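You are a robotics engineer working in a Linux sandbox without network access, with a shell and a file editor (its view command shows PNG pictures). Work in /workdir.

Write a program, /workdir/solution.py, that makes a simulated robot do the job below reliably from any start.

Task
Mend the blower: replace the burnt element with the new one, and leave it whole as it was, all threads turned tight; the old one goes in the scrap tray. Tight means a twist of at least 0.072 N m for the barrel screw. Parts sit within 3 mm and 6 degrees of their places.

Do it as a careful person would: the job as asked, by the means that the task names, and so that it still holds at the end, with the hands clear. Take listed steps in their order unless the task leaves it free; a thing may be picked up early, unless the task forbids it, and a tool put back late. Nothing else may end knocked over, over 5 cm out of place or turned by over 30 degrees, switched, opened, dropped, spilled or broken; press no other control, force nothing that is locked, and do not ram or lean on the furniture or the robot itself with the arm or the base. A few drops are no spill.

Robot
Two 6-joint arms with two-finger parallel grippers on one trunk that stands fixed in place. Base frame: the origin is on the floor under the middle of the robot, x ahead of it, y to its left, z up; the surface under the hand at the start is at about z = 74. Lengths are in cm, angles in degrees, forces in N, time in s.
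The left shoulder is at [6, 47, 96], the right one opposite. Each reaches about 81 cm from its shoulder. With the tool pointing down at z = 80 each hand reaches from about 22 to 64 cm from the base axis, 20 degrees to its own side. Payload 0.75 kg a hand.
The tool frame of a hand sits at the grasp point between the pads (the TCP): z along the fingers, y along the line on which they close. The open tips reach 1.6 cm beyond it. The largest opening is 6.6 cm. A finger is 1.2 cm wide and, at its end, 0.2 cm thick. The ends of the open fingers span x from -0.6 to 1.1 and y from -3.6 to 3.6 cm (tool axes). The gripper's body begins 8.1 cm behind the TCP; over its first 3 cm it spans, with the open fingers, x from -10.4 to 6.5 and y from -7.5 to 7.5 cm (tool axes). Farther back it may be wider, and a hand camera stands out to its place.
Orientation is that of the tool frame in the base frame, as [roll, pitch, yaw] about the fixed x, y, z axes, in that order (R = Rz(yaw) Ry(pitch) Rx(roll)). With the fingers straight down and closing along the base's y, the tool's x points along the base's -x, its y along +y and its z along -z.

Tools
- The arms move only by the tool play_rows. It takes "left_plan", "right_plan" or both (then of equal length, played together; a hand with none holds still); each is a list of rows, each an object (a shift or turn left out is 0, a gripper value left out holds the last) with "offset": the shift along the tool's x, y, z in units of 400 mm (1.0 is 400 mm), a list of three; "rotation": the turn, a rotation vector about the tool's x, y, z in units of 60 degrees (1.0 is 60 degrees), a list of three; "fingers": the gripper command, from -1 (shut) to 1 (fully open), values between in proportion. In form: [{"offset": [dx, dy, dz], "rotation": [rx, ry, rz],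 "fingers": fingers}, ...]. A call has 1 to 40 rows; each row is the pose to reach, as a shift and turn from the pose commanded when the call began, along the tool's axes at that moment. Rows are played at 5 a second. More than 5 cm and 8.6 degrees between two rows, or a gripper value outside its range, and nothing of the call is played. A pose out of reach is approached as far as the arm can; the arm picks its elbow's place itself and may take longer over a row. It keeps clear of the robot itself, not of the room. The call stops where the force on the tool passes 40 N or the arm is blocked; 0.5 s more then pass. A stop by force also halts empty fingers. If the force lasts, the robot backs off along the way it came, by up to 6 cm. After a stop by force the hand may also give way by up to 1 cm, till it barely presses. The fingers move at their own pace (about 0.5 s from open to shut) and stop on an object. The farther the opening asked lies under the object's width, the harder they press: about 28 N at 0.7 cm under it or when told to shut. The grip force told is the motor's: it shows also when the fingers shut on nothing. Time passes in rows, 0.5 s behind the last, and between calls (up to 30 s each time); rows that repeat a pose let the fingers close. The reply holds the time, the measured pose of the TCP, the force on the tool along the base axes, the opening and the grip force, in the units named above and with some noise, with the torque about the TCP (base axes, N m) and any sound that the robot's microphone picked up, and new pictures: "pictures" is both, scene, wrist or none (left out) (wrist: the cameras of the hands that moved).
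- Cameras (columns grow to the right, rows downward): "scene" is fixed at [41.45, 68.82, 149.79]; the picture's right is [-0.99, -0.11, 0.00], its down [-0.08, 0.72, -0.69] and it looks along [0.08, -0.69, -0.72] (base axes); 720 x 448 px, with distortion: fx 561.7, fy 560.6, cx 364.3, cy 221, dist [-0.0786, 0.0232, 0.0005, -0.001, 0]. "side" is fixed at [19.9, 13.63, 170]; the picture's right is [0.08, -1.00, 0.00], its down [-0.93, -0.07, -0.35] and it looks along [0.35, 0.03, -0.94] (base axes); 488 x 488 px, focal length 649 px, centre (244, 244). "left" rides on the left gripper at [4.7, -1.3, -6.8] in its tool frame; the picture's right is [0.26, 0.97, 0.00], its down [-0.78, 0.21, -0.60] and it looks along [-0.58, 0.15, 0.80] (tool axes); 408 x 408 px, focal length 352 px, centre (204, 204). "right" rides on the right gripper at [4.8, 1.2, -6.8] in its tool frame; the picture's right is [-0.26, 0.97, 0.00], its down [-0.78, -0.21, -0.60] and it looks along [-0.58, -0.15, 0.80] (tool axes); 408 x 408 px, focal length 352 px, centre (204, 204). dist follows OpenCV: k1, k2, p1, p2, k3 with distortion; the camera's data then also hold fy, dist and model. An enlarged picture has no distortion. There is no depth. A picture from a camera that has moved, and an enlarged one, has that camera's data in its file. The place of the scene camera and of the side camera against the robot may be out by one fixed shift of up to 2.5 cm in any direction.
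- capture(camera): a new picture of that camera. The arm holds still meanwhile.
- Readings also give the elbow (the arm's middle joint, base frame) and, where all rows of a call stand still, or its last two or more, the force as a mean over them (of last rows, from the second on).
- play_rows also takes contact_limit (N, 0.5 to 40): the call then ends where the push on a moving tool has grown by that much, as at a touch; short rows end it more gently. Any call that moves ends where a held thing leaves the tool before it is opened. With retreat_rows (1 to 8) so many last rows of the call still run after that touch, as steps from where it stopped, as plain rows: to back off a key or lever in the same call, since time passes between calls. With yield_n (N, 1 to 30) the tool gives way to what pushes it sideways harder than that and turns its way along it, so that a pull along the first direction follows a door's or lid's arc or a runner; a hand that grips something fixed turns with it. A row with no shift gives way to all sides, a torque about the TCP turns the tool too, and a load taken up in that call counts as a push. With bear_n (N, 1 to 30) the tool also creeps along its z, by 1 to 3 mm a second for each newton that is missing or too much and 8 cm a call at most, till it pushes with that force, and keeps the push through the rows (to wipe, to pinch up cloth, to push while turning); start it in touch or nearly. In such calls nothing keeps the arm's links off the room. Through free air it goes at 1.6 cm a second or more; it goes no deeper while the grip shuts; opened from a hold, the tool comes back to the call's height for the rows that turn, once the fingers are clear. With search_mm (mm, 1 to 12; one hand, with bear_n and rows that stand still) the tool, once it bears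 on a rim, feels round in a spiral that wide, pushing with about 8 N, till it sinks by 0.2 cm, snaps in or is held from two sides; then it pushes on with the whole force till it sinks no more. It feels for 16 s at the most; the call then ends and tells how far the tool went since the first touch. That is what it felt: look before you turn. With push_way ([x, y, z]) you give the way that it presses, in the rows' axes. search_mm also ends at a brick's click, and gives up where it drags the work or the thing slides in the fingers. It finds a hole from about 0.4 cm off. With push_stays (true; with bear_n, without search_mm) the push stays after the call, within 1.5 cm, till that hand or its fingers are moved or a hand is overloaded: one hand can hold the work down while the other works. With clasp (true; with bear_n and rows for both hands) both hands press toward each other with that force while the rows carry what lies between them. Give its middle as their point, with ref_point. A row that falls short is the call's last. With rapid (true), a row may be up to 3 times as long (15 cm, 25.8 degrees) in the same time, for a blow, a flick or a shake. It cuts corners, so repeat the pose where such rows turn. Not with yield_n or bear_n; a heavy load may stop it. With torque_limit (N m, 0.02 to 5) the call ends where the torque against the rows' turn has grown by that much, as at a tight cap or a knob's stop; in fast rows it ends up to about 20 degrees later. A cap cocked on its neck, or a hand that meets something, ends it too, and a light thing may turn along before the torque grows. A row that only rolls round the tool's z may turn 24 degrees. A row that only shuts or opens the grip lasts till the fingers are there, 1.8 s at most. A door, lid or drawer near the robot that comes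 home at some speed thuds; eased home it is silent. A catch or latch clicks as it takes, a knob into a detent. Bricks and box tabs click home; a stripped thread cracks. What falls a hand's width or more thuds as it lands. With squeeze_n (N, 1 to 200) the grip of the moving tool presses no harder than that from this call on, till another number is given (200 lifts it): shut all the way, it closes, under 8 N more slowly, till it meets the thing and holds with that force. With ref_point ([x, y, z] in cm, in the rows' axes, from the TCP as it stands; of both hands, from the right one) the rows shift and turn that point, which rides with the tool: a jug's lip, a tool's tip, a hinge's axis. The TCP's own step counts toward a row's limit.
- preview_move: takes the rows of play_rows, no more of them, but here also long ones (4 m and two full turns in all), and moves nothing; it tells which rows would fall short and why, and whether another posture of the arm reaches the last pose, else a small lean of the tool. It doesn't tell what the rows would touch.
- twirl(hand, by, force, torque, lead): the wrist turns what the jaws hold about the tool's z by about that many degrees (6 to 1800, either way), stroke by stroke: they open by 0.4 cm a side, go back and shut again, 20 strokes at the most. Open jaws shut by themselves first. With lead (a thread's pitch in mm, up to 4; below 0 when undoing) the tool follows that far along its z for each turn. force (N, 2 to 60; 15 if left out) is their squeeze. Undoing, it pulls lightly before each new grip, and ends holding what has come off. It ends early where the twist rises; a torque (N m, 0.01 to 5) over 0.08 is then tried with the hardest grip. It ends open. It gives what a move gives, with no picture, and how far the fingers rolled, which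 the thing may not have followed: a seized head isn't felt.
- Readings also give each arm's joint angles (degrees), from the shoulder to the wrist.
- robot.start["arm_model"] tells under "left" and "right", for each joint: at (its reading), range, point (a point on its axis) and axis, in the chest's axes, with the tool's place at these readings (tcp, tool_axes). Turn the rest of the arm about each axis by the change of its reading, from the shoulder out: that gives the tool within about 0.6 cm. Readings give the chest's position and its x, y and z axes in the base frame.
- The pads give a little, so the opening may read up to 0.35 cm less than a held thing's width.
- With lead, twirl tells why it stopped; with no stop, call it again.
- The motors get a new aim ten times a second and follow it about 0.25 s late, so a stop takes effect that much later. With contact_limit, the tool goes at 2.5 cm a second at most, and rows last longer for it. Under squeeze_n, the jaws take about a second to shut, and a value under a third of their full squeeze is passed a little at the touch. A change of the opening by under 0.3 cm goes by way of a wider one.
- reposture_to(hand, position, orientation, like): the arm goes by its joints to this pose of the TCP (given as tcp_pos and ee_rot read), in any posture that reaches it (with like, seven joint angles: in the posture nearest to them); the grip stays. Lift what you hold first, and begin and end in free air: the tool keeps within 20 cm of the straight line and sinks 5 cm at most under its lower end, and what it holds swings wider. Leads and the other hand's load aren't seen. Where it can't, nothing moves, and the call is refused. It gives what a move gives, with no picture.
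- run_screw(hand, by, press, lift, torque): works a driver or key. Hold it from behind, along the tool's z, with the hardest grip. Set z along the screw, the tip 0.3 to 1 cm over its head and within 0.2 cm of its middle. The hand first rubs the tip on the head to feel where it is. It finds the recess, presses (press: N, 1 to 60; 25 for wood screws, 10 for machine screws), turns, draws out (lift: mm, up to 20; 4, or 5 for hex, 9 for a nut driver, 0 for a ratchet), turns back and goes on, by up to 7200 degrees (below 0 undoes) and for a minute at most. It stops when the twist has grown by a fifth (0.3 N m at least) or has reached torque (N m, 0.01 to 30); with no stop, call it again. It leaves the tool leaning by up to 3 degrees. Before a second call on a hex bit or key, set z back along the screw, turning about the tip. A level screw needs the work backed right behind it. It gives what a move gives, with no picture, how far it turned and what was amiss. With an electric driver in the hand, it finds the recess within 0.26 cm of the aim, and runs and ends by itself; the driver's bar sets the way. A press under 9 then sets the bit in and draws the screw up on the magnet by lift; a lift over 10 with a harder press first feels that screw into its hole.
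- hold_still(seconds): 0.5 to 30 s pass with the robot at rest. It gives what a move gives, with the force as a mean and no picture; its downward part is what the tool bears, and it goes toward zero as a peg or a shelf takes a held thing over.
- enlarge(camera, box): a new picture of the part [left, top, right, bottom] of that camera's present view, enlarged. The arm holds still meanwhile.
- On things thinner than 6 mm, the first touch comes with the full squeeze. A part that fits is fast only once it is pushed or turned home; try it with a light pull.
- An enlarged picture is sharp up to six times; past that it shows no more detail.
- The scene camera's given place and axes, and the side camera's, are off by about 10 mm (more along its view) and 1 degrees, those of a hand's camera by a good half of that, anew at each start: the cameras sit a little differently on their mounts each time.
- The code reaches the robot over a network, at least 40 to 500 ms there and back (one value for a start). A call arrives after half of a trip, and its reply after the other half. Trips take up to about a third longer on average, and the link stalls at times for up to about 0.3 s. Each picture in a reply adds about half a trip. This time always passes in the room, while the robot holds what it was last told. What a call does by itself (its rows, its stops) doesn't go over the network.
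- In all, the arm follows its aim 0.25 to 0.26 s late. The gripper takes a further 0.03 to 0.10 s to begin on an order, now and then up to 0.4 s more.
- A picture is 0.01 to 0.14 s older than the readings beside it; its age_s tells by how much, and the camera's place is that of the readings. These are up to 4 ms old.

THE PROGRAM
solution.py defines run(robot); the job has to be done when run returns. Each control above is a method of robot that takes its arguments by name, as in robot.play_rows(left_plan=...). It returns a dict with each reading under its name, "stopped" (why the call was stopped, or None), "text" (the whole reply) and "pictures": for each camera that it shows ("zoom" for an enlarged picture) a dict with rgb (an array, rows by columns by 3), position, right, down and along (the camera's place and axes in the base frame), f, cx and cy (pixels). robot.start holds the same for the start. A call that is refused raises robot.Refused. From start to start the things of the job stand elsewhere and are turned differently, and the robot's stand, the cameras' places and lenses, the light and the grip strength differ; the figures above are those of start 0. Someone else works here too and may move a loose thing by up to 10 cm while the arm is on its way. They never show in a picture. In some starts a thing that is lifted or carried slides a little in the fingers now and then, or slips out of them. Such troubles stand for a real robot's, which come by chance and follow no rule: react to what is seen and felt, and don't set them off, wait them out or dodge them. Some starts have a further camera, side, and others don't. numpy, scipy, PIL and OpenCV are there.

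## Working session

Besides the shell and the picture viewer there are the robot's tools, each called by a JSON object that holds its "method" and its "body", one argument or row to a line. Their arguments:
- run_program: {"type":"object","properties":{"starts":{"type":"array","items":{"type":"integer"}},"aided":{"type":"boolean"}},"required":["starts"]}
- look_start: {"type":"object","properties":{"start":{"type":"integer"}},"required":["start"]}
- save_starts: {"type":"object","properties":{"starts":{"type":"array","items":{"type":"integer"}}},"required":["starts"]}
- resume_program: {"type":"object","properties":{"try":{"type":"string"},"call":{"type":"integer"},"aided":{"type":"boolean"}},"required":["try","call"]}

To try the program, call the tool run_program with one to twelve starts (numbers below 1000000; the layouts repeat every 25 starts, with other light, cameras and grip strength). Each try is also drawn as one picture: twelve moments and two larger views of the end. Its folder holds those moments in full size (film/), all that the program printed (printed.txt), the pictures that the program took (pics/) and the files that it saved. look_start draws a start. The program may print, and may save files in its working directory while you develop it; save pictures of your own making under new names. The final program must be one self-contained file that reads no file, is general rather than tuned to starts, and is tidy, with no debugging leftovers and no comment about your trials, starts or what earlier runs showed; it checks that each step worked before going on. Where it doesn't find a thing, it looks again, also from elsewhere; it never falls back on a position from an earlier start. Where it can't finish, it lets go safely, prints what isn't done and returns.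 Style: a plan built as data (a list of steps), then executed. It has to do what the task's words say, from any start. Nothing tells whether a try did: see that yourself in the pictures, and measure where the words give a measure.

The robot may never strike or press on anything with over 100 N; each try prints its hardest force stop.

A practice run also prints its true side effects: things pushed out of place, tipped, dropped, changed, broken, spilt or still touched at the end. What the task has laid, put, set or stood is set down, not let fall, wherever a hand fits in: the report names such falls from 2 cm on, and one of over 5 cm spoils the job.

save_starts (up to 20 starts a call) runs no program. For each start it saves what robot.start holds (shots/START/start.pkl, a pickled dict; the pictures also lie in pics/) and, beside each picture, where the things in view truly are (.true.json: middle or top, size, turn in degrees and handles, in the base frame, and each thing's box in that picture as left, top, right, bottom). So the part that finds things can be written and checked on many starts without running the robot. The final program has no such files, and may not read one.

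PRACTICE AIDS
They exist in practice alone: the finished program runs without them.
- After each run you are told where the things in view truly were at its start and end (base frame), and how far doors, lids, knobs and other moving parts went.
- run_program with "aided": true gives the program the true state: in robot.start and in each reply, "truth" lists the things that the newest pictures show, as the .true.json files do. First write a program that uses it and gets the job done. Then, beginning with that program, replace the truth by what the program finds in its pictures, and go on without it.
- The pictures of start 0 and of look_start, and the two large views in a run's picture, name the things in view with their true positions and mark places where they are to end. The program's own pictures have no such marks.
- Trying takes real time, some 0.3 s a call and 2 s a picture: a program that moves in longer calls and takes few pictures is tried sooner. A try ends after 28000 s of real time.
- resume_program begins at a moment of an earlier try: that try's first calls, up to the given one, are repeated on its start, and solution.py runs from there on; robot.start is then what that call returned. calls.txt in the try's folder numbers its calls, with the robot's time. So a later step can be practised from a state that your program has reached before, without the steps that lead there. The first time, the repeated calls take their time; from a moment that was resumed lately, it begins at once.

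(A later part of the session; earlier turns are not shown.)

```bash
cd /workdir; cat dev/src/f_world.py dev/src/d_models.py
```

```text
# ---------------------------------------------------------------- what is known

def play_about(pivot, effect):
    """Restates shifts and turns about a pivot (the columns) as shifts and turns about the origin."""
    return np.vstack([effect[:3] + np.radians(np.cross(pivot, effect[3:].T)).T, effect[3:]])


class Thing:
    """A rigid thing. Its pose is held in the frame of its parent: a thing, an arm, or the base (None)."""

    def __init__(self, name, model, slot):
        self.name, self.model, self.slot = name, model, slot
        self.parent = self.p = self.R = None


class World:
    """One Kalman filter over the errors of both arms and the poses of all things."""

    ARM_SPREAD = np.r_[1, 2, 2.5, 2, 2.5, 2, 0, [0.008] * 4, 0, 0.35, 0.35, 0.8, [0.45] * 3, [0.08] * 3, [0.15] * 3]
    JITTER = np.diag(vec(0.008, 0.008, 0.02, 0.03, 0.03, 0.03) ** 2)

    def __init__(self, link):
        self.link = link
        self.left, self.right = self.arms = Arm(link, "left"), Arm(link, "right")
        self.slots = {arm: slice(k * ARM_ERRORS, (k + 1) * ARM_ERRORS) for k, arm in enumerate(self.arms)}
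        self.things = {name: Thing(name, model, slice(2 * ARM_ERRORS + 6 * k, 2 * ARM_ERRORS + 6 * k + 6))
                       for k, (name, model) in enumerate(MODELS.items())}
        self.spread = np.diag(np.r_[self.ARM_SPREAD, self.ARM_SPREAD, np.zeros(6 * len(MODELS))] ** 2)
        self.joints = {arm: arm.q for arm in self.arms}
        self.mounts = {}
        for arm in self.arms:
            p, R = arm.pose()
            at, axes = self.camera_as_read(link.robot.start["pictures"][arm.side])
            self.mounts[arm] = R.T @ (at - p), R.T @ axes

    def __getitem__(self, name):
        return self.things[name]

    def riders(self, parent):
        return [thing for thing in self.things.values() if thing.parent is parent]

    @staticmethod
    def camera_as_read(picture):
        return vec(*picture["position"]), orthonormal(np.c_[picture["right"], picture["down"], picture["along"]])

    def put(self, thing, parent, p, R, spread, pivot=ORIGIN):
        """Starts afresh on a thing: its pose in its parent's frame, and how unsure that is."""
        thing.parent, thing.p, thing.R = parent, np.array(p, float), R
        self.spread[thing.slot, :] = self.spread[:, thing.slot] = 0
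        self.loosen(thing, spread, pivot)

    def loosen(self, thing, spread, pivot=ORIGIN, axes=UPRIGHT):
        """Allows that a thing has shifted, and turned about a point of its own (in its parent's axes)."""
        effect = play_about(thing.R @ pivot, np.kron(np.eye(2), axes) * spread)
        self.spread[thing.slot, thing.slot] += effect @ effect.T

    def doubt_arms(self):
        """Allows that the hands are not quite where they were thought to be."""
        for slot in self.slots.values():
            local = np.arange(slot.start, slot.stop)[LOCAL]
            self.spread[local, local] += (3 * self.ARM_SPREAD[LOCAL]) ** 2

    def relative(self, item, base):
        """The present pose of a thing or a hand in the frame of another."""
        self.catch_up()
        (p, R), (at, axes) = self.pose(item), self.pose(base)
        return axes.T @ (p - at), axes.T @ R

    def place_of(self, item, point=ORIGIN):
        p, R = self.relative(item, None)
        return p + R @ point

    def catch_up(self, arm=None, q=None):
        """Takes in the arms' readings. What was learnt of one posture fades as an arm leaves it."""
        for each in self.arms:
            joints = q if each is arm else each.q
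            kept = np.exp(-norm((joints - self.joints[each]) * [1, 1, 1, 0.5, 0.5, 0.03]) / 40)
            local = np.arange(self.slots[each].start, self.slots[each].stop)[LOCAL]
            each.errors[LOCAL] *= kept
            self.spread[local, :] *= kept
            self.spread[:, local] *= kept
            self.spread[local, local] += (1 - kept ** 2) * self.ARM_SPREAD[LOCAL] ** 2
            self.joints[each] = joints

    def pose(self, item, change=None):
        """The pose of a thing or a hand in the base frame, if the state were changed so."""
        change = np.zeros(len(self.spread)) if change is None else change
        if item is None:
            return np.zeros(3), np.eye(3)
        if isinstance(item, Arm):
            return item.pose_at(self.joints[item], item.errors + change[self.slots[item]])
        at, axes = self.pose(item.parent, change)
        own = change[item.slot]
        return at + axes @ (item.p + own[:3]), axes @ turn(own[3:]) @ item.R

    def camera(self, arm, change=None):
        change = np.zeros(len(self.spread)) if change is None else change
        p, R = self.pose(arm, change)
        error = (arm.errors + change[self.slots[arm]])[MOUNT]
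        at, axes = self.mounts[arm]
        return p + R @ (at + axes @ error[:3]), R @ axes @ turn(error[3:])

    def seen_from(self, viewer, item, change=None):
        """The pose of a thing or a hand before an arm's camera, or on another thing."""
        p, R = self.pose(item, change)
        eye, axes = (self.camera if isinstance(viewer, Arm) else self.pose)(viewer, change)
        return axes.T @ (p - eye), axes.T @ R

    def sensitivity(self, viewer, item, change=0):
        """That pose, how it changes with the state, and how unsure it is."""
        change = change + np.zeros(len(self.spread))
        p, R = self.seen_from(viewer, item, change)
        owners, A = set(), np.zeros((6, len(change)))
        for link in (viewer, item):
            while link is not None:
                owners.add(link)
                link = getattr(link, "parent", None)
        for owner in owners:
            slot = self.slots[owner] if isinstance(owner, Arm) else owner.slot
            for k in range(slot.start, slot.stop):
                probe = change.copy()
                probe[k] += 1e-3
                at, axes = self.seen_from(viewer, item, probe)
                skew = axes @ R.T
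                A[:, k] = np.r_[at - p, np.degrees([skew[2, 1], skew[0, 2], skew[1, 0]])] / 1e-3
        return p, R, A, A @ self.spread @ A.T + self.JITTER

    def screen(self, arm, view, but):
        """The faces of all else that may hide something from this camera."""
        def faces(item, model):
            p, R = self.seen_from(arm, item)
            quads = model.quads[model.solid & model.facing(-R.T @ p)] @ R.T + p
            pixels = view.project(quads)
            return quads[np.all((pixels.max(axis=1) > -25) & (pixels.min(axis=1) < view.size + 25), axis=1)
                         & (quads[..., 2].max(axis=1) > 0.5)
                         | (quads[..., 2].min(axis=1) < 0.5) & (quads[..., 2].max(axis=1) > 0.5)]

        things = [faces(thing, thing.model) for thing in self.things.values() if thing.p is not None and thing is not but]
        hands = [faces(hand, hand_model(hand.gap)) for hand in self.arms if hand is not but]
        return Screen(np.concatenate([NO_SCREEN.things, *things]), np.concatenate(hands))

    def accept(self, arm, picture):
        """Makes a hand camera's picture the present one."""
        at, axes = self.camera_as_read(picture)
        R = axes @ self.mounts[arm][1].T
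        self.catch_up(arm, arm.chain.polish(at - R @ self.mounts[arm][0], R, arm.q, damping=1e-3))
        return View(picture)

    def snap(self, arm, around=None, width=None):
        """A new picture; with a point and a width in cm, an enlarged one of that part."""
        if around is None:
            return self.accept(arm, self.link.call("capture", camera=arm.side)["pictures"][arm.side])
        self.catch_up()
        whole = View(self.link.robot.start["pictures"][arm.side])
        eye, axes = self.camera(arm)
        point = axes.T @ (around - eye)
        half = np.clip(whole.f * width / 2 / max(point[2], 1), 35, whole.size.min() / 2)
        middle = np.clip(whole.project(point), half, whole.size - half)
        box = np.r_[middle - half, middle + half].round().astype(int).tolist()
        return self.accept(arm, self.link.call("enlarge", camera=arm.side, box=box)["pictures"]["zoom"])

    def learn(self, viewer, item, place, axes, information):
        """Takes in a new estimate of a pose, and the information that has gone into it."""
        change = np.zeros(len(self.spread))
        for _ in range(2):
            p, R, A, spread = self.sensitivity(viewer, item, change)
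            gain = np.linalg.solve(spread, A @ self.spread).T
            step = np.r_[place - p, rotvec(axes @ R.T)]
            change = gain @ (step + A @ change)
            if norm(step) < 1:
                break
        self.spread -= gain @ (spread - np.linalg.inv(np.linalg.inv(spread) + information)) @ gain.T
        self.spread = (self.spread + self.spread.T) / 2
        for arm in self.arms:
            arm.errors += change[self.slots[arm]]
        for thing in self.things.values():
            if thing.p is not None:
                thing.p, thing.R = thing.p + change[thing.slot][:3], turn(change[thing.slot][3:]) @ thing.R

    def touch(self, thing, base, place, within):
        """Learns that a thing's origin is at this place on another, within so much along each axis."""
        p, R, _, spread = self.sensitivity(base, thing)
        information = np.diag(np.r_[1 / np.square(within), ORIGIN])
        step = np.linalg.solve(np.linalg.inv(spread) + information, information @ np.r_[place - p, ORIGIN])
        self.learn(base, thing, p + step[:3], turn(step[3:]) @ R, information)

    def match(self, arm, view, item):
        """Fits a thing, or a hand's fingers, in a picture: the share of its edges found, and what that tells."""
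        model = hand_model(item.gap) if isinstance(item, Arm) else item.model
        p, R, _, spread = self.sensitivity(arm, item)
        step, narrowed, found, _ = view.fit(model, p, R, spread, self.screen(arm, view, item))
        lesson = p + step[:3], turn(step[3:]) @ R, np.linalg.inv(narrowed) - np.linalg.inv(spread)
        return found if step @ np.linalg.solve(spread, step) < 45 else 0, lesson

    def observe(self, arm, view, item):
        """Learns from a picture of an item if enough of it is found; returns the share of its edges found."""
        found, lesson = self.match(arm, view, item)
        if found > 0.4:
            self.learn(arm, item, *lesson)
        return found

    def make_out(self, arm, view, thing, plays, pivot, needed, guesses=((0, 0, 0),)):
        """Learns from a picture of a thing that may have moved about a point of its own; returns whether it shows.

        It tries each of the plays, with each guess of a slide, a roll, and a swing about its parent's y.
        """
        before, best, state = (thing.p, thing.R, self.spread), needed - 0.08, None
        for (slide, roll, sway), play in itertools.product(guesses, plays):
            R = turn(Y * sway) @ thing.R @ turn(Z * roll)
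            thing.p, thing.R, self.spread = thing.p + thing.R @ pivot + R @ (slide * Z - pivot), R, self.spread.copy()
            self.loosen(thing, play, pivot)
            found, lesson = self.match(arm, view, thing)
            if found > best + 0.08:
                best, state, chosen = found, (thing.p, thing.R, self.spread), lesson
            thing.p, thing.R, self.spread = before
            if best > 0.78:
                break
        if state:
            thing.p, thing.R, self.spread = state
            self.learn(arm, thing, *chosen)
        return state is not None

    def find(self, arm, view, thing, rests, places, depth=0.25):
        """Searches a picture for a thing that rests on the mat, at one of these places in its parent's frame.

        The rests list the ways it may rest: the height of its middle, and its axes.
        """
        base, base_axes = self.seen_from(arm, thing.parent)
        model, screen = thing.model, self.screen(arm, view, thing)
        scores = np.array([view.scan(model, base + (places + height * Z - R @ model.middle) @ base_axes.T, base_axes @ R)
                           for height, R in rests])
        spread = vec(0.5 + depth / 2, 0.5 + depth / 2, depth, 1 + 2 * depth, 1 + 2 * depth, 6)
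        best, pose = 1.15, None
        for _ in range(6):
            way, place = np.unravel_index(scores.argmax(), scores.shape)
            height, R = rests[way]
            p = places[place] + height * Z - R @ model.middle
            at, axes = base + base_axes @ p, base_axes @ R
            effect = np.kron(np.eye(2), base_axes) @ play_about(R @ model.middle, np.diag(spread))
            step, _, found, _ = view.fit(model, at, axes, effect @ effect.T, screen)
            merit = found + view.likeness(model, at + step[:3], turn(step[3:]) @ axes, screen)
            if merit > best:
                best, pose = merit, (p + base_axes.T @ step[:3] * (1, 1, 0), turn(base_axes.T @ step[3:] * Z) @ R)
            alike = [norm(rotvec(R.T @ other)) < 50 for _, other in rests]
            scores[np.ix_(alike, np.linalg.norm(places - places[place], axis=1) < 2.5)] = 0
        if pose:
            self.put(thing, thing.parent, *pose, spread, model.middle)
        return pose is not None

    def pin_scores(self, arm, view, thing, flips):
        """How well an element's pins show for each way of turning it about its middle."""
        p, R = self.seen_from(arm, thing)
        model, screen, scores = thing.model, self.screen(arm, view, thing), []
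        for flip in flips:
            at, axes = p + R @ (model.middle - flip @ model.middle), R @ flip
            body = model.quads[model.facing(-axes.T @ at) & (model.quads[..., 2].min(axis=1) >= 0)] @ axes.T + at
            _, _, found, count = view.fit(PINS, at, axes, np.diag(vec(0.04, 0.04, 0.04, 1, 1, 1) ** 2),
                                          Screen(np.concatenate([screen.things, body]), screen.hands))
            scores.append(found * count / (count + 30))
        return np.array(scores)


# ---------------------------------------------------------------- the kit

# The kit's own frame has x along the blower's handle. Each part of the stack has its origin at
# the middle of its foot, the blower at the middle of the plate on which the stack stands.
PLATE_HEIGHT = 9.5
SCREW_HOLES = vec(0, 3.1, 0), vec(0, -3.1, 0)
BAR_TOP = vec(-11.55, 17.05, 0.6)
TRAY_FLOOR = 0.4
TABLE_HEIGHT = 74.9
BEYOND_MAT = np.array([(21 + 0.6 * z, y, z) for y in range(-44, 45, 2) for z in range(0, 22, 2)], float)


def board_model():
    parts = [loft(oblong(33.9, 83.8), [(1, 0, GREEN), (0, 0)], NONE, (-1.5, 0), solid=False),
             loft(oblong(1.77, 6.8, 0.4), [(0, 0), (1, 0), (1, 0.6), (0, 0.6)], WARM, BAR_TOP[:2])]
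    parts += [spot(0.225, BAR_TOP[:2] + (0, y), 0.6) for y in (-2.2, 2.2)]
    for x in (6.53, -1.5):
        parts.append(loft(oblong(3.2, 3.2, 0.4), [(0, 0), (1, 0), (1, 0.97), (0, 0.97)], WARM, (x, -16.05)))
        parts += [spot(0.18, (x + hole, -16.05), 0.97) for hole in (-0.6, 0.6)]
    return Model(*parts)


def blower_model():
    handle = loft(oblong(4.07, 3.39, 1.07), [(1, 4.2), (1, 12.88), (0.87, 13.64), (0.62, 13.97), (0, 13.97)], WARM)
    parts = [loft(oblong(12.95, 13.95, 0.34), [(0, -9.5), (1, -9.5), (1, -8.48), (0, -8.48)], NOT_GREEN),
             lathe([(4.5, -8.48), (4.5, -6.85), (3.84, -6.85)], NONE),
             lathe([(3.84, -6.85, WARM), (4.1, -5.52), (4.1, -1.19, COOL)], WARM),
             lathe([(4.1, -1.19), (4.1, 0), (0, 0)], ANY),
             placed(handle, turn([0, 90, 0]), vec(0, 0, -4.15)),
             loft(oblong(1.98, 1.05, 0.15), [(0, -1.94), (1, -1.94), (1, -1.54), (0, -1.54)], NOT_GREEN, (6.33, 0))]
    for side in (-1, 1):
        parts += [spot(0.255, (0, 3.1 * side), 0), spot(0.17, (0.6 * side, 0), 0)]
        parts += [lathe([(0, 0), (0.245, 0), (0.245, 0.18), (0.12, 0.33), (0, 0.33)], DARK, (1.4 * side, y))
                  for y in (-2.6, 2.6)]
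    return Model(*parts)


def pins():
    return [lathe([(0, -0.9), (0.07, -0.87), (0.11, -0.78), (0.11, 0)], WARM, (x, 0)) for x in (-0.6, 0.6)]


def element_body(tone, coil_tone, coil_radius, collars=(0.83, 4.59), step_tone=NONE):
    low, high = collars
    return [lathe([(0, 0), (1.1, 0), (1.155, 0.06), (1.155, low, step_tone), (coil_radius, low + 0.01)], tone),
            lathe([(coil_radius, low), (coil_radius, high)], coil_tone),
            lathe([(coil_radius, high - 0.01), (1.145, high), (1.145, 5.04), (0.99, 5.2), (0, 5.2)], tone)]


def sleeve_model():
    """The sleeve with the diffuser that sits on it."""
    return Model(lathe([(0, 0), (1.38, 0), (1.38, 5.77, COOL)], WARM),
                 lathe([(1.4, 5.77), (1.4, 6.64), (1.27, 6.8), (0, 6.8)], ANY), spot(0.14, (0, 0), 6.8))


def barrel_model():
    half = np.vstack([[1.96 * heading(angle)[:2] for angle in range(-56, 57, 8)],
                      [(1.09, 3.16), (0.61, 3.635), (-0.61, 3.635), (-1.09, 3.16)]])
    flange = np.vstack([half, -half])
    return Model(lathe([(1.65, 0.35), (1.65, 7.3)], NONE), lathe([(1.44, 7.5), (1.44, 0)], NONE),
                 lathe([(1.65, 7.3), (1.65, 7.42), (1.57, 7.5), (1.44, 7.5, DARK)], ANY),
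                 loft(flange, [(1, 0), (1, 0.38)], NONE), loft(flange, [(1, 0.38, PALE), (0.45, 0.38)], NONE),
                 *[lathe([(0.45, 0.39), (0.45, 0.8), (0, 0.8)], NONE, hole[:2]) for hole in SCREW_HOLES])


def guard_model():
    return Model(lathe([(3.75, 0), (4.1, 0), (4.1, 1.17), (2.2, 2.7), (2.155, 5.63), (1.985, 5.8), (1.69, 5.8),
                        (1.73, 2.65), (3.75, 1), (3.75, 0)], DARK))


def nozzle_model():
    return Model(lathe([(0, 0), (1.4, 0), (1.4, 0.58), (1.647, 0.58), (1.647, 1.97), (0.74, 3.4), (0.75, 4.39),
                        (0.637, 4.4, DARK), (0, 4.4)], ANY))


def driver_model():
    """It stands on its tip. The shaft mirrors what is round it, so its outline is not used."""
    outline = np.sign(circle(32)) * np.abs(circle(32)) ** 0.77 * (0.953, 1)
    fins = [loft(circle(4) * size, [(0, 0), (0.3, 0.03), (0.82, 0.22), (1, 0.45), (1, 1.56)], DARK)
            for size in ((0.3, 0.065), (0.065, 0.3))]
    return Model(*fins, lathe([(0, 1.56), (0.295, 1.56), (0.295, 10.29)], NONE),
                 loft(outline, [(0, 10.29), (0.94, 10.29), (1.19, 10.5), (1.295, 10.8), (1.29, 11.3), (1.195, 12.1),
                                (1.235, 12.69, COOL)], WARM),
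                 loft(outline, [(1.235, 12.69), (1.38, 13.5), (1.56, 14.7), (1.585, 16.2), (1.6, 18.77, WARM)], ANY),
                 loft(outline, [(1.6, 18.77), (1.595, 19.7), (1.275, 20.1), (0.95, 20.32), (0.7, 20.4), (0, 20.4)], WARM))


def tray_model():
    """Its walls alone."""
    outer, inner = oblong(12, 9, 0.72), oblong(11.5, 8.5, 0.5)
    rings = [np.c_[outline, np.full(len(outline), z)]
             for outline, z in ((0.94 * outer, 0), (outer, 2.8), (inner, 2.8), (0.94 * inner, TRAY_FLOOR))]
    return Model(skin(rings[:3], NOT_GREEN, {0: NOT_GREEN}), skin(rings[2:], NONE))


def hand_model(gap):
    """The two fingers, the gripper's body and the camera, in the tool's frame."""
    knuckle = vec([2.6, 0.6, -8.1], [2.6, 4.4, -8.1], [-3.75, 4.4, -8.1], [-3.75, 0.6, -8.1])
    middle = vec([1.397, 0.394, -2], [1.397, 1.78, -2], [-1.589, 1.78, -2], [-1.589, 0.354, -2])
    tip = vec([0.686, 0, 1.6], [0.686, 0.163, 1.6], [-0.309, 0.163, 1.6], [-0.309, 0, 1.6])
    parts = [loft(oblong(16.9, 15), [(0, -14), (1, -14), (1, -8.1), (0, -8.1)], NONE, (-1.95, 0)),
             loft(oblong(5, 8), [(0, -12), (1, -12), (1, -5), (0, -5)], NONE, (5.8, 0)),
             lathe([(0, -23), (4, -23), (4, -14)], NONE)]
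    for side in (1, -1):
        rings = ((np.array([knuckle, middle, tip, [tip.mean(axis=0)] * 4]) + Y * gap / 2) * (1, side, 1))[:, ::side]
        parts += [skin(rings[:2], NONE), skin(rings[1:], DARK)]
    return Model(*parts)


MODELS = {"board": board_model(), "blower": blower_model(),
          "burnt element": Model(*element_body(DARK, DARK, 1.08), *pins()),
          "new element": Model(*element_body(PALE, RAGGED, 1.04, step_tone=PALE), *pins()),
          "sleeve": sleeve_model(), "barrel": barrel_model(), "guard": guard_model(), "nozzle": nozzle_model(),
          "driver": driver_model(), "tray": tray_model()}
PINS = Model(*pins())
# An element, as long as it is not known where its pins are.
SKETCHES = {"burnt element": Model(*element_body(DARK, DARK, 1.08, (0.65, 4.55))),
            "new element": Model(*element_body(PALE, RAGGED, 1.04, (0.65, 4.55)))}
```

```bash
cd /workdir; cat dev/src/a_motion.py dev/src/b_arm.py
```

```text
"""Mends the hand blower: strips it, swaps the burnt element and builds it up again.

Lengths are in cm and angles in degrees. Poses are (position, rotation matrix) in the base frame.
"""
import collections
import functools
import itertools

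import cv2
import numpy as np
from scipy.spatial import cKDTree
from scipy.spatial.transform import Rotation

UPRIGHT = X, Y, Z = np.eye(3)
ORIGIN = np.zeros(3)


class Trouble(Exception):
    """A step did not work. It may name steps that have to be done before it is tried again."""

    def __init__(self, what, first=()):
        super().__init__(what)
        self.first = first


# ---------------------------------------------------------------- geometry

def vec(*values):
    return np.array(values, float)


def norm(v):
    return float(np.linalg.norm(v))


def unit(v):
    v = np.asarray(v, float)
    return v / np.maximum(np.linalg.norm(v, axis=-1, keepdims=True), 1e-9)


def turn(rotvec):
    """The matrix of a rotation vector."""
    return cv2.Rodrigues(np.radians(np.asarray(rotvec, float)))[0]


def rotvec(R):
    return Rotation.from_matrix(R).as_rotvec(degrees=True)


def orthonormal(R):
    u, _, v = np.linalg.svd(np.asarray(R, float))
    return u @ v


def frame(z, x):
    """Axes with this z, and an x as near to the given one as can be."""
    z = unit(z)
    x = unit(x - z * np.dot(x, z))
    return np.array([x, np.cross(z, x), z]).T


def swing(a, b):
    """The smallest rotation that takes direction a to direction b."""
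    a, b = unit(a), unit(b)
    axis = np.cross(a, b)
    return turn(unit(axis) * np.degrees(np.arctan2(norm(axis), a @ b)))


def angle_between(a, b):
    return float(np.degrees(np.arccos(np.clip(unit(a) @ unit(b), -1, 1))))


def along(line, way):
    """That direction of a line which is nearer to the given way."""
    return line if line @ way >= 0 else -line


def heading(angle):
    return vec(np.cos(np.radians(angle)), np.sin(np.radians(angle)), 0)


def bearing(v):
    return float(np.degrees(np.arctan2(v[1], v[0])))


def wrap(angle, period=360):
    return (angle + period / 2) % period - period / 2


def downward(camera_side):
    """Fingers straight down, with the hand camera toward this bearing."""
    return frame(-Z, heading(camera_side))


# ---------------------------------------------------------------- arms

# What is learnt of an arm: its joints' zero offsets, their flex under weight,
# the place of the camera on the hand, and a local shift and turn of the hand.
OFFSETS, FLEX, MOUNT, LOCAL = (slice(k, k + 6) for k in (0, 6, 12, 18))
ARM_ERRORS = 24


class Link:
    """Passes calls on to the robot, and keeps the newest readings and what was heard."""

    def __init__(self, robot):
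        self.robot = robot
        self.readings = robot.start
        self.sounds = []

    def call(self, name, **arguments):
        try:
            reply = getattr(self.robot, name)(**arguments)
        except self.robot.Refused as refusal:
            raise Trouble(f"a call was refused: {refusal}") from refusal
        if "left_tcp_pos" in reply:
            self.readings = reply
        self.sounds += [line for line in reply["text"].splitlines() if line.startswith("heard")]
        return reply

    def heard(self, sound):
        return any(sound in line for line in self.sounds)


class Chain:
    """Kinematics of the six joints of an arm."""

    JOINTS = [0, 1, 3, 4, 5, 6]

    def __init__(self, start, side):
        model = start["arm_model"][side]
        chest = np.array(start["chest position"], float).round(0)
        self.home = np.array(model["at"])[self.JOINTS]
        self.limits = np.array(model["range"])[self.JOINTS]
        self.points = np.array(model["point"])[self.JOINTS] + chest
        self.axes = unit(np.array(model["axis"])[self.JOINTS])
        self.tcp = np.array(model["tcp"]) + chest
        self.tool_axes = orthonormal(np.array(model["tool_axes"]).T)
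        self.shoulder, elbow, wrist = self.points[[1, 2, 4]]
        self.wrist = self.tool_axes.T @ (wrist - self.tcp)
        self.lengths = norm(elbow - self.shoulder), norm(wrist - elbow)
        self.zeros = np.zeros(6)
        self.zeros[:3] = self.home[:3] - vec(self.axes[0, 2] * bearing(wrist - self.shoulder),
                                             0, angle_between(elbow - self.shoulder, wrist - elbow))
        self.zeros[1] -= np.degrees(np.arctan2((elbow - self.shoulder) @ heading(bearing(wrist - self.shoulder)),
                                               (elbow - self.shoulder)[2]))

    def links(self, q):
        """The tool's pose, and a point on and the direction of each joint's axis."""
        R, t, points, axes = np.eye(3), np.zeros(3), [], []
        for point, axis, angle in zip(self.points, self.axes, q - self.home):
            points.append(R @ point + t)
            axes.append(R @ axis)
            step = turn(axis * angle)
            t = t + R @ (point - step @ point)
            R = R @ step
        return R @ self.tcp + t, R @ self.tool_axes, np.array(points), np.array(axes)

    def forward(self, q):
        return self.links(q)[:2]

    def jacobian(self, q):
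        p, _, points, axes = self.links(q)
        return np.vstack([np.radians(np.cross(axes, p - points).T), axes.T])

    def solve(self, p, R, near=None):
        """Joint angles for a pose, elbow up; None if it is out of reach.

        Of the two wrist postures it takes the one nearer to the given angles, else the unflipped.
        """
        wrist = p + R @ self.wrist - self.shoulder
        reach = norm(wrist)
        upper, fore = self.lengths
        if not 20 < reach < upper + fore - 0.02:
            return None
        bend = np.degrees(np.arccos((reach ** 2 - upper ** 2 - fore ** 2) / (2 * upper * fore)))
        lift = np.degrees(np.arctan2(wrist[2], np.hypot(*wrist[:2]))
                          + np.arcsin(fore * np.sin(np.radians(bend)) / reach))
        q = vec(self.axes[0, 2] * bearing(wrist), 90 - lift, bend, 0, 0, 0) + self.zeros
        _, plain, _, axes = self.links(q)
        basis = frame(axes[3], np.cross(axes[4], axes[3]))
        M = basis.T @ R @ plain.T @ basis
        first, pitch = np.degrees([np.arctan2(M[1, 2], M[0, 2]), np.arccos(np.clip(M[2, 2], -1, 1))])
        last = np.degrees(np.arctan2(M[2, 1], -M[2, 0])) * np.sign(axes[5] @ axes[3])
        postures = [vec(first, pitch, last), vec(wrap(first + 180), -pitch, wrap(last + 180))]
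        if near is None:
            q[3:] = min(postures, key=lambda w: abs(w[0]))
        else:
            postures = [near[3:] + wrap(w - near[3:]) for w in postures]
            q[3:] = min(postures, key=lambda w: norm(w - near[3:]))
        return self.polish(p, R, q)

    def polish(self, p, R, q, damping=1e-5):
        for _ in range(2):
            at, axes = self.forward(q)
            J = self.jacobian(q)
            q = q + np.linalg.solve(J.T @ J + damping * np.eye(6),
                                    J.T @ np.r_[p - at, rotvec(R @ axes.T)])
        return q

    def allows(self, q, margin=3):
        return q is not None and bool(np.all(q > self.limits[:, 0] + margin)
                                      and np.all(q < self.limits[:, 1] - margin))

    def gravity(self, q):
        """The weight that each joint bears, as a lever arm of the hand's weight."""
        p, R, points, axes = self.links(q)
        masses = [(1, 1.2, (points[1] + points[2]) / 2), (2, 1.0, (points[2] + points[4]) / 2),
                  (5, 1.0, p + R @ vec(-1.5, 0, -12))]
        return np.array([sum(mass * axes[j] @ np.cross(at - points[j], -Z)
                             for last, mass, at in masses if j <= last) for j in range(6)])


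class Arm:
    """One arm, moved in true poses: its readings are corrected by what its camera has seen.

    The joints trail their command by the sag under gravity and by a band of friction.
    The arm tracks that lead and adds it to what it commands.
    """

    SAG = vec(0, -0.013, -0.0104, -0.01, -0.012, 0)
    FRICTION = vec(0.15, 0.27, 0.2, 0.12, 0.15, 0.14)
    FRICTION_UNDER_LOAD = vec(0, 0.0056, 0.0025, 0, 0.003, 0)
    OPENING = 6.6

    def __init__(self, link, side):
        self.link, self.side = link, side
        self.chain = Chain(link.robot.start, side)
        self.play_state = np.zeros(6)
        self.errors = np.zeros(ARM_ERRORS)

    def read(self, name):
        return self.link.readings[f"{self.side}_{name}"]

    @property
    def gap(self):
        return self.read("finger_gap")

    @property
    def q(self):
        """The joint angles as read, refined with the pose as read."""
        coarse = np.array(self.read("joint angles"))[Chain.JOINTS]
        p, R = self.chain.forward(coarse)
        axes = Rotation.from_euler("xyz", self.read("ee_rot"), degrees=True).as_matrix()
        weight = vec(5, 5, 5, 1, 1, 1)
        J = self.chain.jacobian(coarse) * weight[:, None]
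        miss = np.r_[self.read("tcp_pos") - p, rotvec(axes @ R.T)] * weight
        return coarse + np.linalg.solve(J.T @ J + np.eye(6), J.T @ miss)

    def pose_at(self, q, errors=None):
        errors = self.errors if errors is None else errors
        p, R = self.chain.forward(q + errors[OFFSETS] + errors[FLEX] * self.chain.gravity(q))
        return p + errors[LOCAL][:3], turn(errors[LOCAL][3:]) @ R

    def pose(self):
        return self.pose_at(self.q)

    def point(self, in_tool):
        p, R = self.pose()
        return p + R @ in_tool

    def joints_for(self, p, R, near=None):
        """The readings at which the tool truly has this pose; None if it cannot."""
        errors = self.errors
        q = self.chain.solve(p - errors[LOCAL][:3], turn(-errors[LOCAL][3:]) @ R, near)
        if q is None:
            return None
        q = q - errors[OFFSETS] - errors[FLEX] * self.chain.gravity(q)
        return q if self.chain.allows(q) and q[2] > 14 else None

    def reach(self, p, R, near=None):
        q = self.joints_for(p, R, near)
        if q is None:
            raise Trouble(f"the {self.side} arm cannot reach {np.round(p, 1)}")
        return q

    def leaned(self, p, R, about):
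        """The axes nearest to R with which a point of the tool reaches p.

        The wrist has to stay within reach of the shoulder, and of the elbow at its lowest.
        """
        chain, offsets = self.chain, self.errors[OFFSETS]
        (upper, fore), outward = chain.lengths, p + R @ (chain.wrist - about) - chain.shoulder
        lowest = chain.limits[1, 1] - 4.2 + offsets[1] - chain.zeros[1]
        bounds = [(chain.shoulder, (upper + fore) * np.cos(np.radians(19 + offsets[2]) / 2) - 0.12)]
        if angle_between(outward, Z) > lowest:
            bounds.append((chain.shoulder + upper * turn(unit(np.cross(Z, outward)) * lowest) @ Z, fore))
        for centre, most in bounds:
            lever, back = R @ (chain.wrist - about), centre - p
            cosine = (back @ back + lever @ lever - most ** 2) / (2 * norm(back) * norm(lever))
            spare = np.degrees(np.arccos(np.clip(cosine, -1, 1))) - angle_between(lever, back)
            R = turn(unit(np.cross(lever, back)) * max(-spare, 0)) @ R
        return R

    def lead(self, q):
        """The middle and the half width of the band in which the command may lie at rest."""
        weight = self.chain.gravity(q)
        return self.SAG * weight, self.FRICTION + self.FRICTION_UNDER_LOAD * np.abs(weight)

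    def command(self, q, play_state):
        sag, band = self.lead(q)
        return q + sag + band * play_state

    def send(self, rows, **options):
        """Plays rows, and returns whether they ended on the torque; any other stop is a trouble."""
        stop = self.link.call("play_rows", **{f"{self.side}_plan": rows}, **options)["stopped"]
        if stop:
            sag, band = self.lead(self.q)
            self.play_state = np.clip(-sag / band, -1.2, 1.2)
            if "torque grew" not in stop:
                raise Trouble(f"the {self.side} arm {stop}")
        return bool(stop)

    def play(self, path, free=True):
        """Plays one call along these joint angles. Not free: the tool may lean on something."""
        start = self.q
        origin, axes = last = self.chain.forward(self.command(start, self.play_state))
        state = np.zeros(6) if free else self.play_state
        anchor, rows = start, []
        for q in path:
            moves = np.abs(q - anchor) > 0.03
            way = np.sign(q - anchor)
            state = np.where(moves & (state * way < 1), way, state)
            anchor = np.where(moves, q, anchor)
            p, R = self.chain.forward(self.command(q, state))
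            spin = rotvec(last[1].T @ R)
            parts = int(np.ceil(max(norm(p - last[0]) / 4.8, norm(spin) / 8.3, 1e-6)))
            for share in np.arange(1, parts + 1) / parts:
                rows.append({"offset": (axes.T @ (last[0] + (p - last[0]) * share - origin) / 40).tolist(),
                             "rotation": (rotvec(axes.T @ last[1] @ turn(spin * share)) / 60).tolist()})
            last = p, R
        self.send(rows)
        end = self.q
        self.play_state = state + (path[-1] - end) / self.lead(end)[1]
        if free:
            driven = (np.abs(end - start) > 0.08) | (np.ptp(path, axis=0) > 1)
            likely = np.where(driven, np.where(state, state, np.sign(end - start)), np.clip(self.play_state, -1, 1))
            self.play_state += (0.4 if len(path) == 1 else 0.7) * (likely - self.play_state)

    def follow(self, path):
        """Plays a path of any length."""
        for part in np.array_split(np.array(path), int(np.ceil(len(path) / 22))):
            self.play(list(part))

    def line(self, p, R, about, step):
        """A joint path on which a point of the tool goes straight to p."""
        q = self.q
        p0, R0 = self.pose_at(q)
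        p0 = p0 + R0 @ about
        spin = rotvec(R @ R0.T)
        count = int(np.ceil(max(norm(p - p0) / step, norm(spin) / 6.5, 1e-6)))
        path = []
        for share in np.arange(1, count + 1) / count:
            at = p0 + (p - p0) * share
            axes = self.leaned(at, turn(spin * share) @ R0, about)
            q = self.reach(at - axes @ about, axes, q)
            path.append(q)
        return path

    def move(self, p, R, about=ORIGIN, step=3.0):
        self.follow(self.line(p, R, about, step))

    def sweep(self, target):
        """Goes to these joint angles, all joints together."""
        q = self.q
        probes = [self.chain.forward(q + (target - q) * share) for share in np.linspace(0, 1, 13)]
        pace = max(max(norm(a[0] - b[0]) / 3.4, norm(rotvec(a[1].T @ b[1])) / 6.5)
                   for a, b in zip(probes, probes[1:]))
        count = int(np.ceil(12 * pace + 1e-6))
        self.follow([q + (target - q) * k / count for k in range(1, count + 1)])

    def nudge(self, p, R, about=ORIGIN, free=True):
        """One small step that puts a point of the tool at p, with as few joints as it takes."""
        q = self.q
        at, axes = self.pose_at(q)
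        R, lever = self.leaned(p, R, about), axes @ about
        J = self.chain.jacobian(q)
        J[:3] += np.radians(np.cross(J[3:].T, lever).T)
        weight = vec(1, 1, 0.5, 0.06, 0.06, 0.06)
        miss = np.r_[p - at - lever, rotvec(R @ axes.T)] * weight
        J = J * weight[:, None]
        used = np.ones(6, bool)
        while True:
            step = np.zeros(6)
            step[used] = np.linalg.solve(J[:, used].T @ J[:, used] + 4e-4 * np.eye(used.sum()), J[:, used].T @ miss)
            slight = np.where(used, np.abs(step) * np.maximum(np.linalg.norm(J, axis=0), 0.2), np.inf)
            if slight.min() > 0.045 or used.sum() == 1:
                break
            used[slight.argmin()] = False
        self.play([q + step], free)

    def push(self, by):
        """Sends the tool this much beyond where it is, whatever holds it; returns how far it went."""
        p, R = self.pose()
        self.nudge(p + by, R, free=False)
        return (self.pose()[0] - p) @ unit(by)

    def settle(self, p, R, about=ORIGIN, within=0.08, tries=8):
        """Brings a point of the tool to p, within this distance sideways."""
        R = self.leaned(p, R, about)
        for _ in range(tries):
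            at, axes = self.pose()
            miss = p - at - axes @ about
            if norm(miss[:2]) < within and abs(miss[2]) < 0.12 + within and norm(rotvec(R @ axes.T)) < 1.2:
                break
            self.nudge(p, R, about)

    def go(self, p, R, about=ORIGIN, within=0.15, step=3.0):
        self.move(p, R, about, step)
        self.settle(p, R, about, within)

    def roll(self, by, step=22, **options):
        """Turns the last joint alone; positive is clockwise, seen from behind the hand."""
        count = int(np.ceil(abs(by) / step + 1e-6))
        return self.send([{"rotation": [0, 0, by * k / count / 60]} for k in range(1, count + 1)], **options)

    def set_fingers(self, opening, rows=2, **options):
        self.send([{"fingers": 2 * min(opening / self.OPENING, 1) - 1}] * rows, **options)
```

```bash
cd /workdir; for s in 78 79 80; do echo "=== $s"; awk '/^STEP 15/{f=1} f' runs/075_start$s/log.txt | cut -c1-210 | head -90; done
```

```text
=== 78
STEP 15 put_on new element call 578 t 744.5 real 1105
  > 578 pick_lying new element
  > 578 find_pins new element
   at put_on:182 > fetch:350 > pick_lying:149 > close_in:56 > look:144 > check_on:186 > lose:172 call 596
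Setback in 'put on new element': the new element is not where it was
STEP - recover call 596 t 773.3 real 1140
  > 601 check_blower
STEP 15 put_on new element call 603 t 785.7 real 1151
  > 603 locate new element
  > 603 check_blower
  > 606 seek new element
  > 610 pick_lying new element
  > 610 find_pins new element
   at put_on:182 > fetch:350 > pick_lying:149 > close_in:53 > look:144 > check_on:186 > lose:172 call 619
Setback in 'put on new element': the new element is not where it was
STEP - recover call 619 t 810.0 real 1189
  > 623 check_blower
STEP 15 put_on new element call 625 t 820.4 real 1198
  > 625 locate new element
  > 625 check_blower
  > 628 seek new element
  > 632 pick_lying new element
  > 632 find_pins new element
   at put_on:182 > fetch:350 > pick_lying:125 > find_pins:195 > check_on:186 > lose:172 call 638
Setback in 'put on new element': the new element is not where it was
STEP - recover call 638 t 840.1 real 1229
  > 642 check_blower
STEP 15 put_on new element call 644 t 852.0 real 1239
  > 644 locate new element
  > 644 check_blower
  > 647 seek new element
  > 651 pick_lying new element
  > 651 find_pins new element
   at put_on:182 > fetch:350 > pick_lying:125 > find_pins:195 > check_on:186 > lose:172 call 657
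Setback in 'put on new element': the new element is not where it was
STEP - recover call 657 t 871.4 real 1268
  > 661 check_blower
STEP 15 put_on new element call 663 t 883.3 real 1277
  > 663 locate new element
  > 663 check_blower
  > 666 seek new element
  > 670 pick_lying new element
  > 670 find_pins new element
   shut 695 left new element gap [2.16] h 2.60 off [ 0.   -0.01  1.01] axis [ 1.    0.01 -0.  ]
  > 697 lay_handily new element
  > 711 pick_lying new element
  > 711 find_pins new element
   shut 728 right new element gap [2.16] h 0.76 off [0.01 0.02 0.72] axis [-1.   -0.    0.01]
  > 730 hand_over new element
   shut 744 left new element gap [2.16] h 4.04 off [ 0.03  0.06 -0.  ] axis [-0.  0. -1.]
  > 748 sight_pins new element
   pins 756 roll -84.9 -> -77.2 [array([0.  , 0.  , 0.  , 0.  , 0.  , 0.  , 0.14, 0.29, 0.55, 0.53, 0.36, 0.24, 0.24, 0.1 , 0.  , 0.  , 0.  , 0.  ])] [0.82, 0.8, 0.85]
   gauge 759 new element [-0.13  0.21  3.13] [  -0.34    1.35 -179.91] fit blo97 boa99 new88 F [-9.3, 6.4, -1.1]
   gauge 764 new element [0.02 0.04 1.54] [ -0.1   -0.03 179.71] fit blo98 boa97 new87 F [-0.2, 0.5, -0.5]
   gauge 768 new element [-0.   -0.04  1.18] [  -0.07   -0.17 -179.95] fit blo97 boa100 new88 F [2.8, -2.5, -2.1]
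   gauge 772 new element [ 0.08 -0.06  0.93] [ -0.34   0.29 179.88] fit blo96 boa99 new88 F [3.9, -2.6, 11.1]
   gauge 775 new element [0.01 0.02 1.38] [ -0.18   0.19 179.75] fit blo96 boa97 new87 F [2.1, -1.3, -7.1]
   gauge 781 new element [0.04 0.05 0.73] [ -0.21   0.33 179.52] fit blo95 boa98 new89 F [-1.0, 0.4, 7.0]
   gauge 785 new element [0.02 0.02 1.25] [   0.26   -0.14 -179.79] fit blo95 boa98 new91 F [-2.3, 2.6, -3.6]
   gauge 791 new element [ 0.14 -0.06  0.94] [  0.55  -3.89 179.65] fit blo96 boa98 new88 F [2.5, -2.1, 13.2]
   gauge 795 new element [0.14 0.11 1.06] [  -1.09    2.6  -179.86] fit blo94 boa98 new84 F [11.5, -7.9, -2.1]
   gauge 803 new element [0.06 0.03 0.88] [  0.43  -1.72 179.98] fit blo93 boa99 new85 F [1.2, -0.4, 10.5]
   gauge 806 new element [0.   0.13 1.24] [  -0.12    1.02 -179.94] fit blo91 boa98 new88 F [12.0, -7.8, -1.9]
   gauge 811 new element [0.01 0.04 0.88] [  0.01   0.03 179.88] fit blo91 boa99 new87 F [-4.7, 2.7, 8.6]
   gauge 821 new element [ 0.   -0.11  1.24] [   1.91   -3.05 -179.52] fit blo90 boa98 new90 F [-3.9, 2.7, 0.1]
   gauge 833 new element [-0.12  0.03  0.98] [  0.39  -2.17 179.92] fit blo93 boa99 new88 F [-2.8, 2.1, 11.6]
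   gauge 843 new element [ 0.05 -0.05  1.3 ] [ -0.5   -0.23 179.97] fit blo91 boa99 new90 F [2.0, 0.2, 3.5]
   gauge 848 new element [ 0.02 -0.13  0.97] [ -0.28  -0.42 179.87] fit blo93 boa98 new90 F [-0.9, 0.9, 11.4]
   gauge 852 new element [ 0.1  -0.08  1.18] [ -0.09  -0.64 179.78] fit blo93 boa99 new91 F [6.2, -3.7, -4.3]
   gauge 859 new element [ 0.06 -0.09  0.98] [  1.44  -5.91 179.52] fit blo93 boa99 new88 F [-2.2, 1.6, 12.5]
   at put_on:187 > start_on:132 call 859
Setback in 'put on new element': the new element does not go on
STEP - recover call 859 t 1100.2 real 1576
  > 863 check_blower
STEP - put_away left call 865 t 1111.0 real 1589
  > 865 hand_over new element
   shut 882 right new element gap [2.12] h 0.64 off [-0.    0.04  0.34] axis [-1.    0.01 -0.  ]
  > 887 lay_handily new element
STEP - put_away right call 898 t 1156.7 real 1647
STEP - let_go left call 898 t 1156.7 real 1647
STEP - let_go right call 898 t 1156.7 real 1647
STEP - clear_hands call 898 t 1156.7 real 1648
Not done: put on new element; put on sleeve; put on barrel; tighten 0; tighten 1; put back driver; put on guard; put on nozzle; clear hands
END call 899 real 1650 wall 18:04:00 cpu 191 cwd /workdir/runs/075_start78 MB 233 {'play_rows': [632.0, 1094.0, 1147.0], 'capture': [200.0, 133.0, 0.0], 'enlarge': [62.0, 41.0, 0.0], 'hold_still': [5.0, 8.0, 12
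=== 79
STEP 15 put_on new element call 665 t 1144.4 real 1481
  > 665 pick_lying new element
  > 665 find_pins new element
      ! call 692 stopped in row 1 (right hand): the force on the tool passed its limit at 40 N (the reading
   at put_on:182 > fetch:350 > pick_lying:149 > close_in:55 > go:199 > settle:195 > nudge:179 > play:39 > play:121 > send:100 call 692
Setback in 'put on new element': the right arm stopped in row 1 (right hand): the force on the tool passed its limit at 40 N (the readings are from after the stop); the commanded pose is now the measured one
STEP - recover call 692 t 1201.0 real 1526
  > 697 check_blower
STEP 15 put_on new element call 699 t 1215.3 real 1539
  > 699 pick_lying new element
  > 699 find_pins new element
      ! call 734 stopped in row 1 (right hand): the force on the tool passed its limit at 40 N (the reading
   shut 734 right new element gap [] h 2.40 off [-0.   -0.    0.74] axis [-1.   -0.01 -0.  ]
   at put_on:182 > fetch:350 > pick_lying:151 > shut:72 > shut:63 > <lambda>:71 > set_fingers:207 > send:100 call 734
Setback in 'put on new element': the right arm stopped in row 1 (right hand): the force on the tool passed its limit at 40 N (the readings are from after the stop); the commanded pose is now the measured one
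STEP - recover call 734 t 1272.2 real 1599
      ! call 738 stopped in row 3 (right hand): the force on the tool passed its limit at 40 N (the reading
   at recover:325 > back_off:46 > move:150 > follow:132 > play:39 > play:121 > send:100 call 738
STEP 15 put_on new element call 738 t 1284.2 real 1614
  > 738 pick_lying new element
  > 738 find_pins new element
      ! call 764 stopped in row 1 (right hand): the force on the tool passed its limit at 40 N (the reading
   at put_on:182 > fetch:350 > pick_lying:149 > close_in:57 > settle:195 > nudge:179 > play:39 > play:121 > send:100 call 764
Setback in 'put on new element': the right arm stopped in row 1 (right hand): the force on the tool passed its limit at 40 N (the readings are from after the stop); the commanded pose is now the measured one
STEP - recover call 764 t 1326.2 real 1663
  > 769 check_blower
STEP 15 put_on new element call 771 t 1340.9 real 1680
  > 771 pick_lying new element
  > 771 find_pins new element
      ! call 792 stopped in row 1 (right hand): the force on the tool passed its limit at 40 N (the reading
   at put_on:182 > fetch:350 > pick_lying:149 > close_in:55 > go:199 > settle:195 > nudge:179 > play:39 > play:121 > send:100 call 792
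Setback in 'put on new element': the right arm stopped in row 1 (right hand): the force on the tool passed its limit at 40 N (the readings are from after the stop); the commanded pose is now the measured one
STEP - recover call 792 t 1378.4 real 1717
  > 797 check_blower
STEP 15 put_on new element call 799 t 1392.7 real 1729
  > 799 pick_lying new element
  > 799 find_pins new element
      ! call 825 stopped in row 1 (right hand): the force on the tool passed its limit at 43 N (the reading
   at put_on:182 > fetch:350 > pick_lying:149 > close_in:55 > go:199 > settle:195 > nudge:179 > play:39 > play:121 > send:100 call 825
Setback in 'put on new element': the right arm stopped in row 1 (right hand): the force on the tool passed its limit at 43 N (the readings are from after the stop); the commanded pose is now the measured one
STEP - recover call 825 t 1436.2 real 1770
  > 830 check_blower
STEP - put_away left call 832 t 1450.2 real 1782
STEP - put_away right call 832 t 1450.2 real 1782
STEP - let_go left call 832 t 1450.2 real 1782
STEP - let_go right call 832 t 1450.2 real 1782
STEP - clear_hands call 832 t 1450.2 real 1782
Not done: put on new element; put on sleeve; put on barrel; tighten 0; tighten 1; put back driver; put on guard; put on nozzle; clear hands
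END call 833 real 1785 wall 18:06:13 cpu 149 cwd /workdir/runs/075_start79 MB 217 {'play_rows': [625.0, 1295.0, 1444.0], 'capture': [142.0, 123.0, 0.0], 'enlarge': [61.0, 73.0, 0.0], 'hold_still': [5.0, 10.0, 1
=== 80
STEP 15 put_on new element call 589 t 838.2 real 1191
  > 589 pick_lying new element
  > 589 find_pins new element
   at put_on:182 > fetch:350 > pick_lying:149 > close_in:53 > look:144 > check_on:186 > lose:172 call 603
Setback in 'put on new element': the new element is not where it was
STEP - recover call 603 t 860.7 real 1223
  > 607 check_blower
STEP 15 put_on new element call 609 t 873.7 real 1233
  > 609 locate new element
  > 609 check_blower
  > 612 seek new element
  > 618 pick_lying new element
  > 618 find_pins new element
   at put_on:182 > fetch:350 > pick_lying:125 > find_pins:206 > lose:172 call 631
Setback in 'put on new element': the new element does not show its pins
STEP - recover call 631 t 916.0 real 1291
  > 635 check_blower
STEP 15 put_on new element call 637 t 930.0 real 1302
  > 637 locate new element
  > 637 check_blower
  > 640 seek new element
  > 644 pick_lying new element
  > 644 find_pins new element
      ! call 655 stopped in row 1 (left hand): the force on the tool passed its limit at 43 N (the readings
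   at put_on:182 > fetch:350 > pick_lying:149 > close_in:55 > go:199 > settle:195 > nudge:179 > play:39 > play:121 > send:100 call 655
Setback in 'put on new element': the left arm stopped in row 1 (left hand): the force on the tool passed its limit at 43 N (the readings are from after the stop); the commanded pose is now the measured one
STEP - recover call 655 t 958.9 real 1345
  > 660 check_blower
STEP 15 put_on new element call 662 t 970.8 real 1357
  > 662 pick_lying new element
  > 662 find_pins new element
      ! call 681 stopped in row 1 (left hand): the force on the tool passed its limit at 46 N (the readings
   at put_on:182 > fetch:350 > pick_lying:149 > close_in:55 > go:199 > settle:195 > nudge:179 > play:39 > play:121 > send:100 call 681
Setback in 'put on new element': the left arm stopped in row 1 (left hand): the force on the tool passed its limit at 46 N (the readings are from after the stop); the commanded pose is now the measured one
STEP - recover call 681 t 1011.6 real 1396
  > 686 check_blower
STEP 15 put_on new element call 688 t 1023.4 real 1408
  > 688 pick_lying new element
  > 688 find_pins new element
      ! call 699 stopped in row 1 (left hand): the force on the tool passed its limit at 46 N (the readings
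   at put_on:182 > fetch:350 > pick_lying:149 > close_in:55 > go:199 > settle:195 > nudge:179 > play:39 > play:121 > send:100 call 699
Setback in 'put on new element': the left arm stopped in row 1 (left hand): the force on the tool passed its limit at 46 N (the readings are from after the stop); the commanded pose is now the measured one
STEP - recover call 699 t 1040.0 real 1427
  > 704 check_blower
STEP - put_away left call 706 t 1051.8 real 1440
STEP - put_away right call 706 t 1051.8 real 1440
STEP - let_go left call 706 t 1051.8 real 1440
STEP - let_go right call 706 t 1051.8 real 1440
STEP - clear_hands call 706 t 1051.8 real 1440
Not done: put on new element; put on sleeve; put on barrel; tighten 0; tighten 1; put back driver; put on guard; put on nozzle; clear hands
END call 707 real 1443 wall 17:59:54 cpu 148 cwd /workdir/runs/075_start80 MB 216 {'play_rows': [509.0, 988.0, 1043.0], 'capture': [129.0, 96.0, 0.0], 'enlarge': [64.0, 51.0, 0.0], 'hold_still': [5.0, 8.0, 12.0
```

```bash
cd /workdir; ls runs/075_start79 | head -50; sed -n '683,694p' runs/075_start79/calls.txt | cut -c1-250; cat dev/show.py; cat dev/fake.py
```

```text
c108.pkl
c15.pkl
c17.pkl
c35.pkl
c384.pkl
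c39.pkl
c43.pkl
c49.pkl
c522.pkl
c557.pkl
c583.pkl
c611.pkl
c665.pkl
c692.pkl
c699.pkl
c7.pkl
c734.pkl
c738.pkl
c764.pkl
c771.pkl
c78.pkl
c792.pkl
c799.pkl
c825.pkl
c832.pkl
c833.pkl
calls.txt
film
film.png
log.pkl
log.txt
pics
plays.pkl
printed.txt
solution.py
states.txt
683 1189.0 s play_rows
684 1189.5 s capture
685 1192.1 s play_rows
686 1193.5 s play_rows
687 1194.8 s play_rows
688 1196.0 s play_rows
689 1197.2 s play_rows
690 1198.5 s play_rows
691 1199.6 s play_rows
692 1201.0 s play_rows
693 1203.0 s hold_still
694 1204.4 s play_rows
# python3 dev/show.py run cols size call...   (overlay of logged views; no calls: all)
exec(open('/workdir/dev/tune.py').read())
run=(glob.glob('/workdir/runs/'+sys.argv[1])+glob.glob('/workdir/runs/%s*'%sys.argv[1]))[0]; L=pickle.load(open(run+'/log.pkl','rb')); sel=sys.argv[4:]
def want(c): return not sel or any((int(s.split('-')[0])<=c<=int(s.split('-')[-1])) for s in sel)
ims=[];lab=[]
for e in L:
    if not want(e['call']): continue
    v=View(unpack(e['view'])); names=[i[0] for i in e['items']]
    items=[((SKETCHES if n in e.get('sketch',[]) else MODELS)[n],*pr) for n,pr in e['all'].items() if n in names]; extra=[(MODELS[n],*pr) for n,pr in e['all'].items() if n not in names]
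    for side,(g,p,R) in zip(('left','right'),e['hands']): (items if side+' hand' in names else extra).append((hand_model(g),p,R))
    if os.environ.get('RAW'): items=items[:0]; ims.append(v.rgb.astype(np.uint8))
    else: ims.append(overlay(v,items,scale=int(sys.argv[3])/v.size.max(),extra=extra,gamma=.8))
    lab.append('%d %s '%(e['call'],e['arm'][0])+' '.join('%s%.0f'%(i[0][:3],100*i[5]) for i in e['items'] if i[5] is not None))
mont(ims,'/workdir/pics/a.png',int(sys.argv[2]),int(sys.argv[3]),lab)
# offline stand-in: restores a dumped state, moves kinematically (for geometry checks only)
exec(open('/workdir/dev/S.py').read()); exec(open('/workdir/dev/dbg.py').read())
import copy
class Fake:
    def __init__(self): self.start=copy.deepcopy(START)
def setq(job,arm,q,gap=None):
    r=job.link.readings; p,R=arm.chain.forward(q); j=np.zeros(7); j[Chain.JOINTS]=q
    r[arm.side+'_joint angles']=list(j); r[arm.side+'_tcp_pos']=list(p); r[arm.side+'_ee_rot']=list(Rotation.from_matrix(R).as_euler('xyz',degrees=True))
    if gap is not None: r[arm.side+'_finger_gap']=gap
def fake(name):
    job=restore(Job,Fake(),glob.glob('/workdir/runs/'+name)[0]); job.link.readings=dict(job.link.readings)
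    for a in job.world.arms:
        h=job.held_by(a); setq(job,a,job.world.joints[a],HOLDS[h.name].width if h else 6.6)
        a.play=lambda path,a=a,**k:(setq(job,a,path[-1]),dict(stopped=None))[1]
    return job
```

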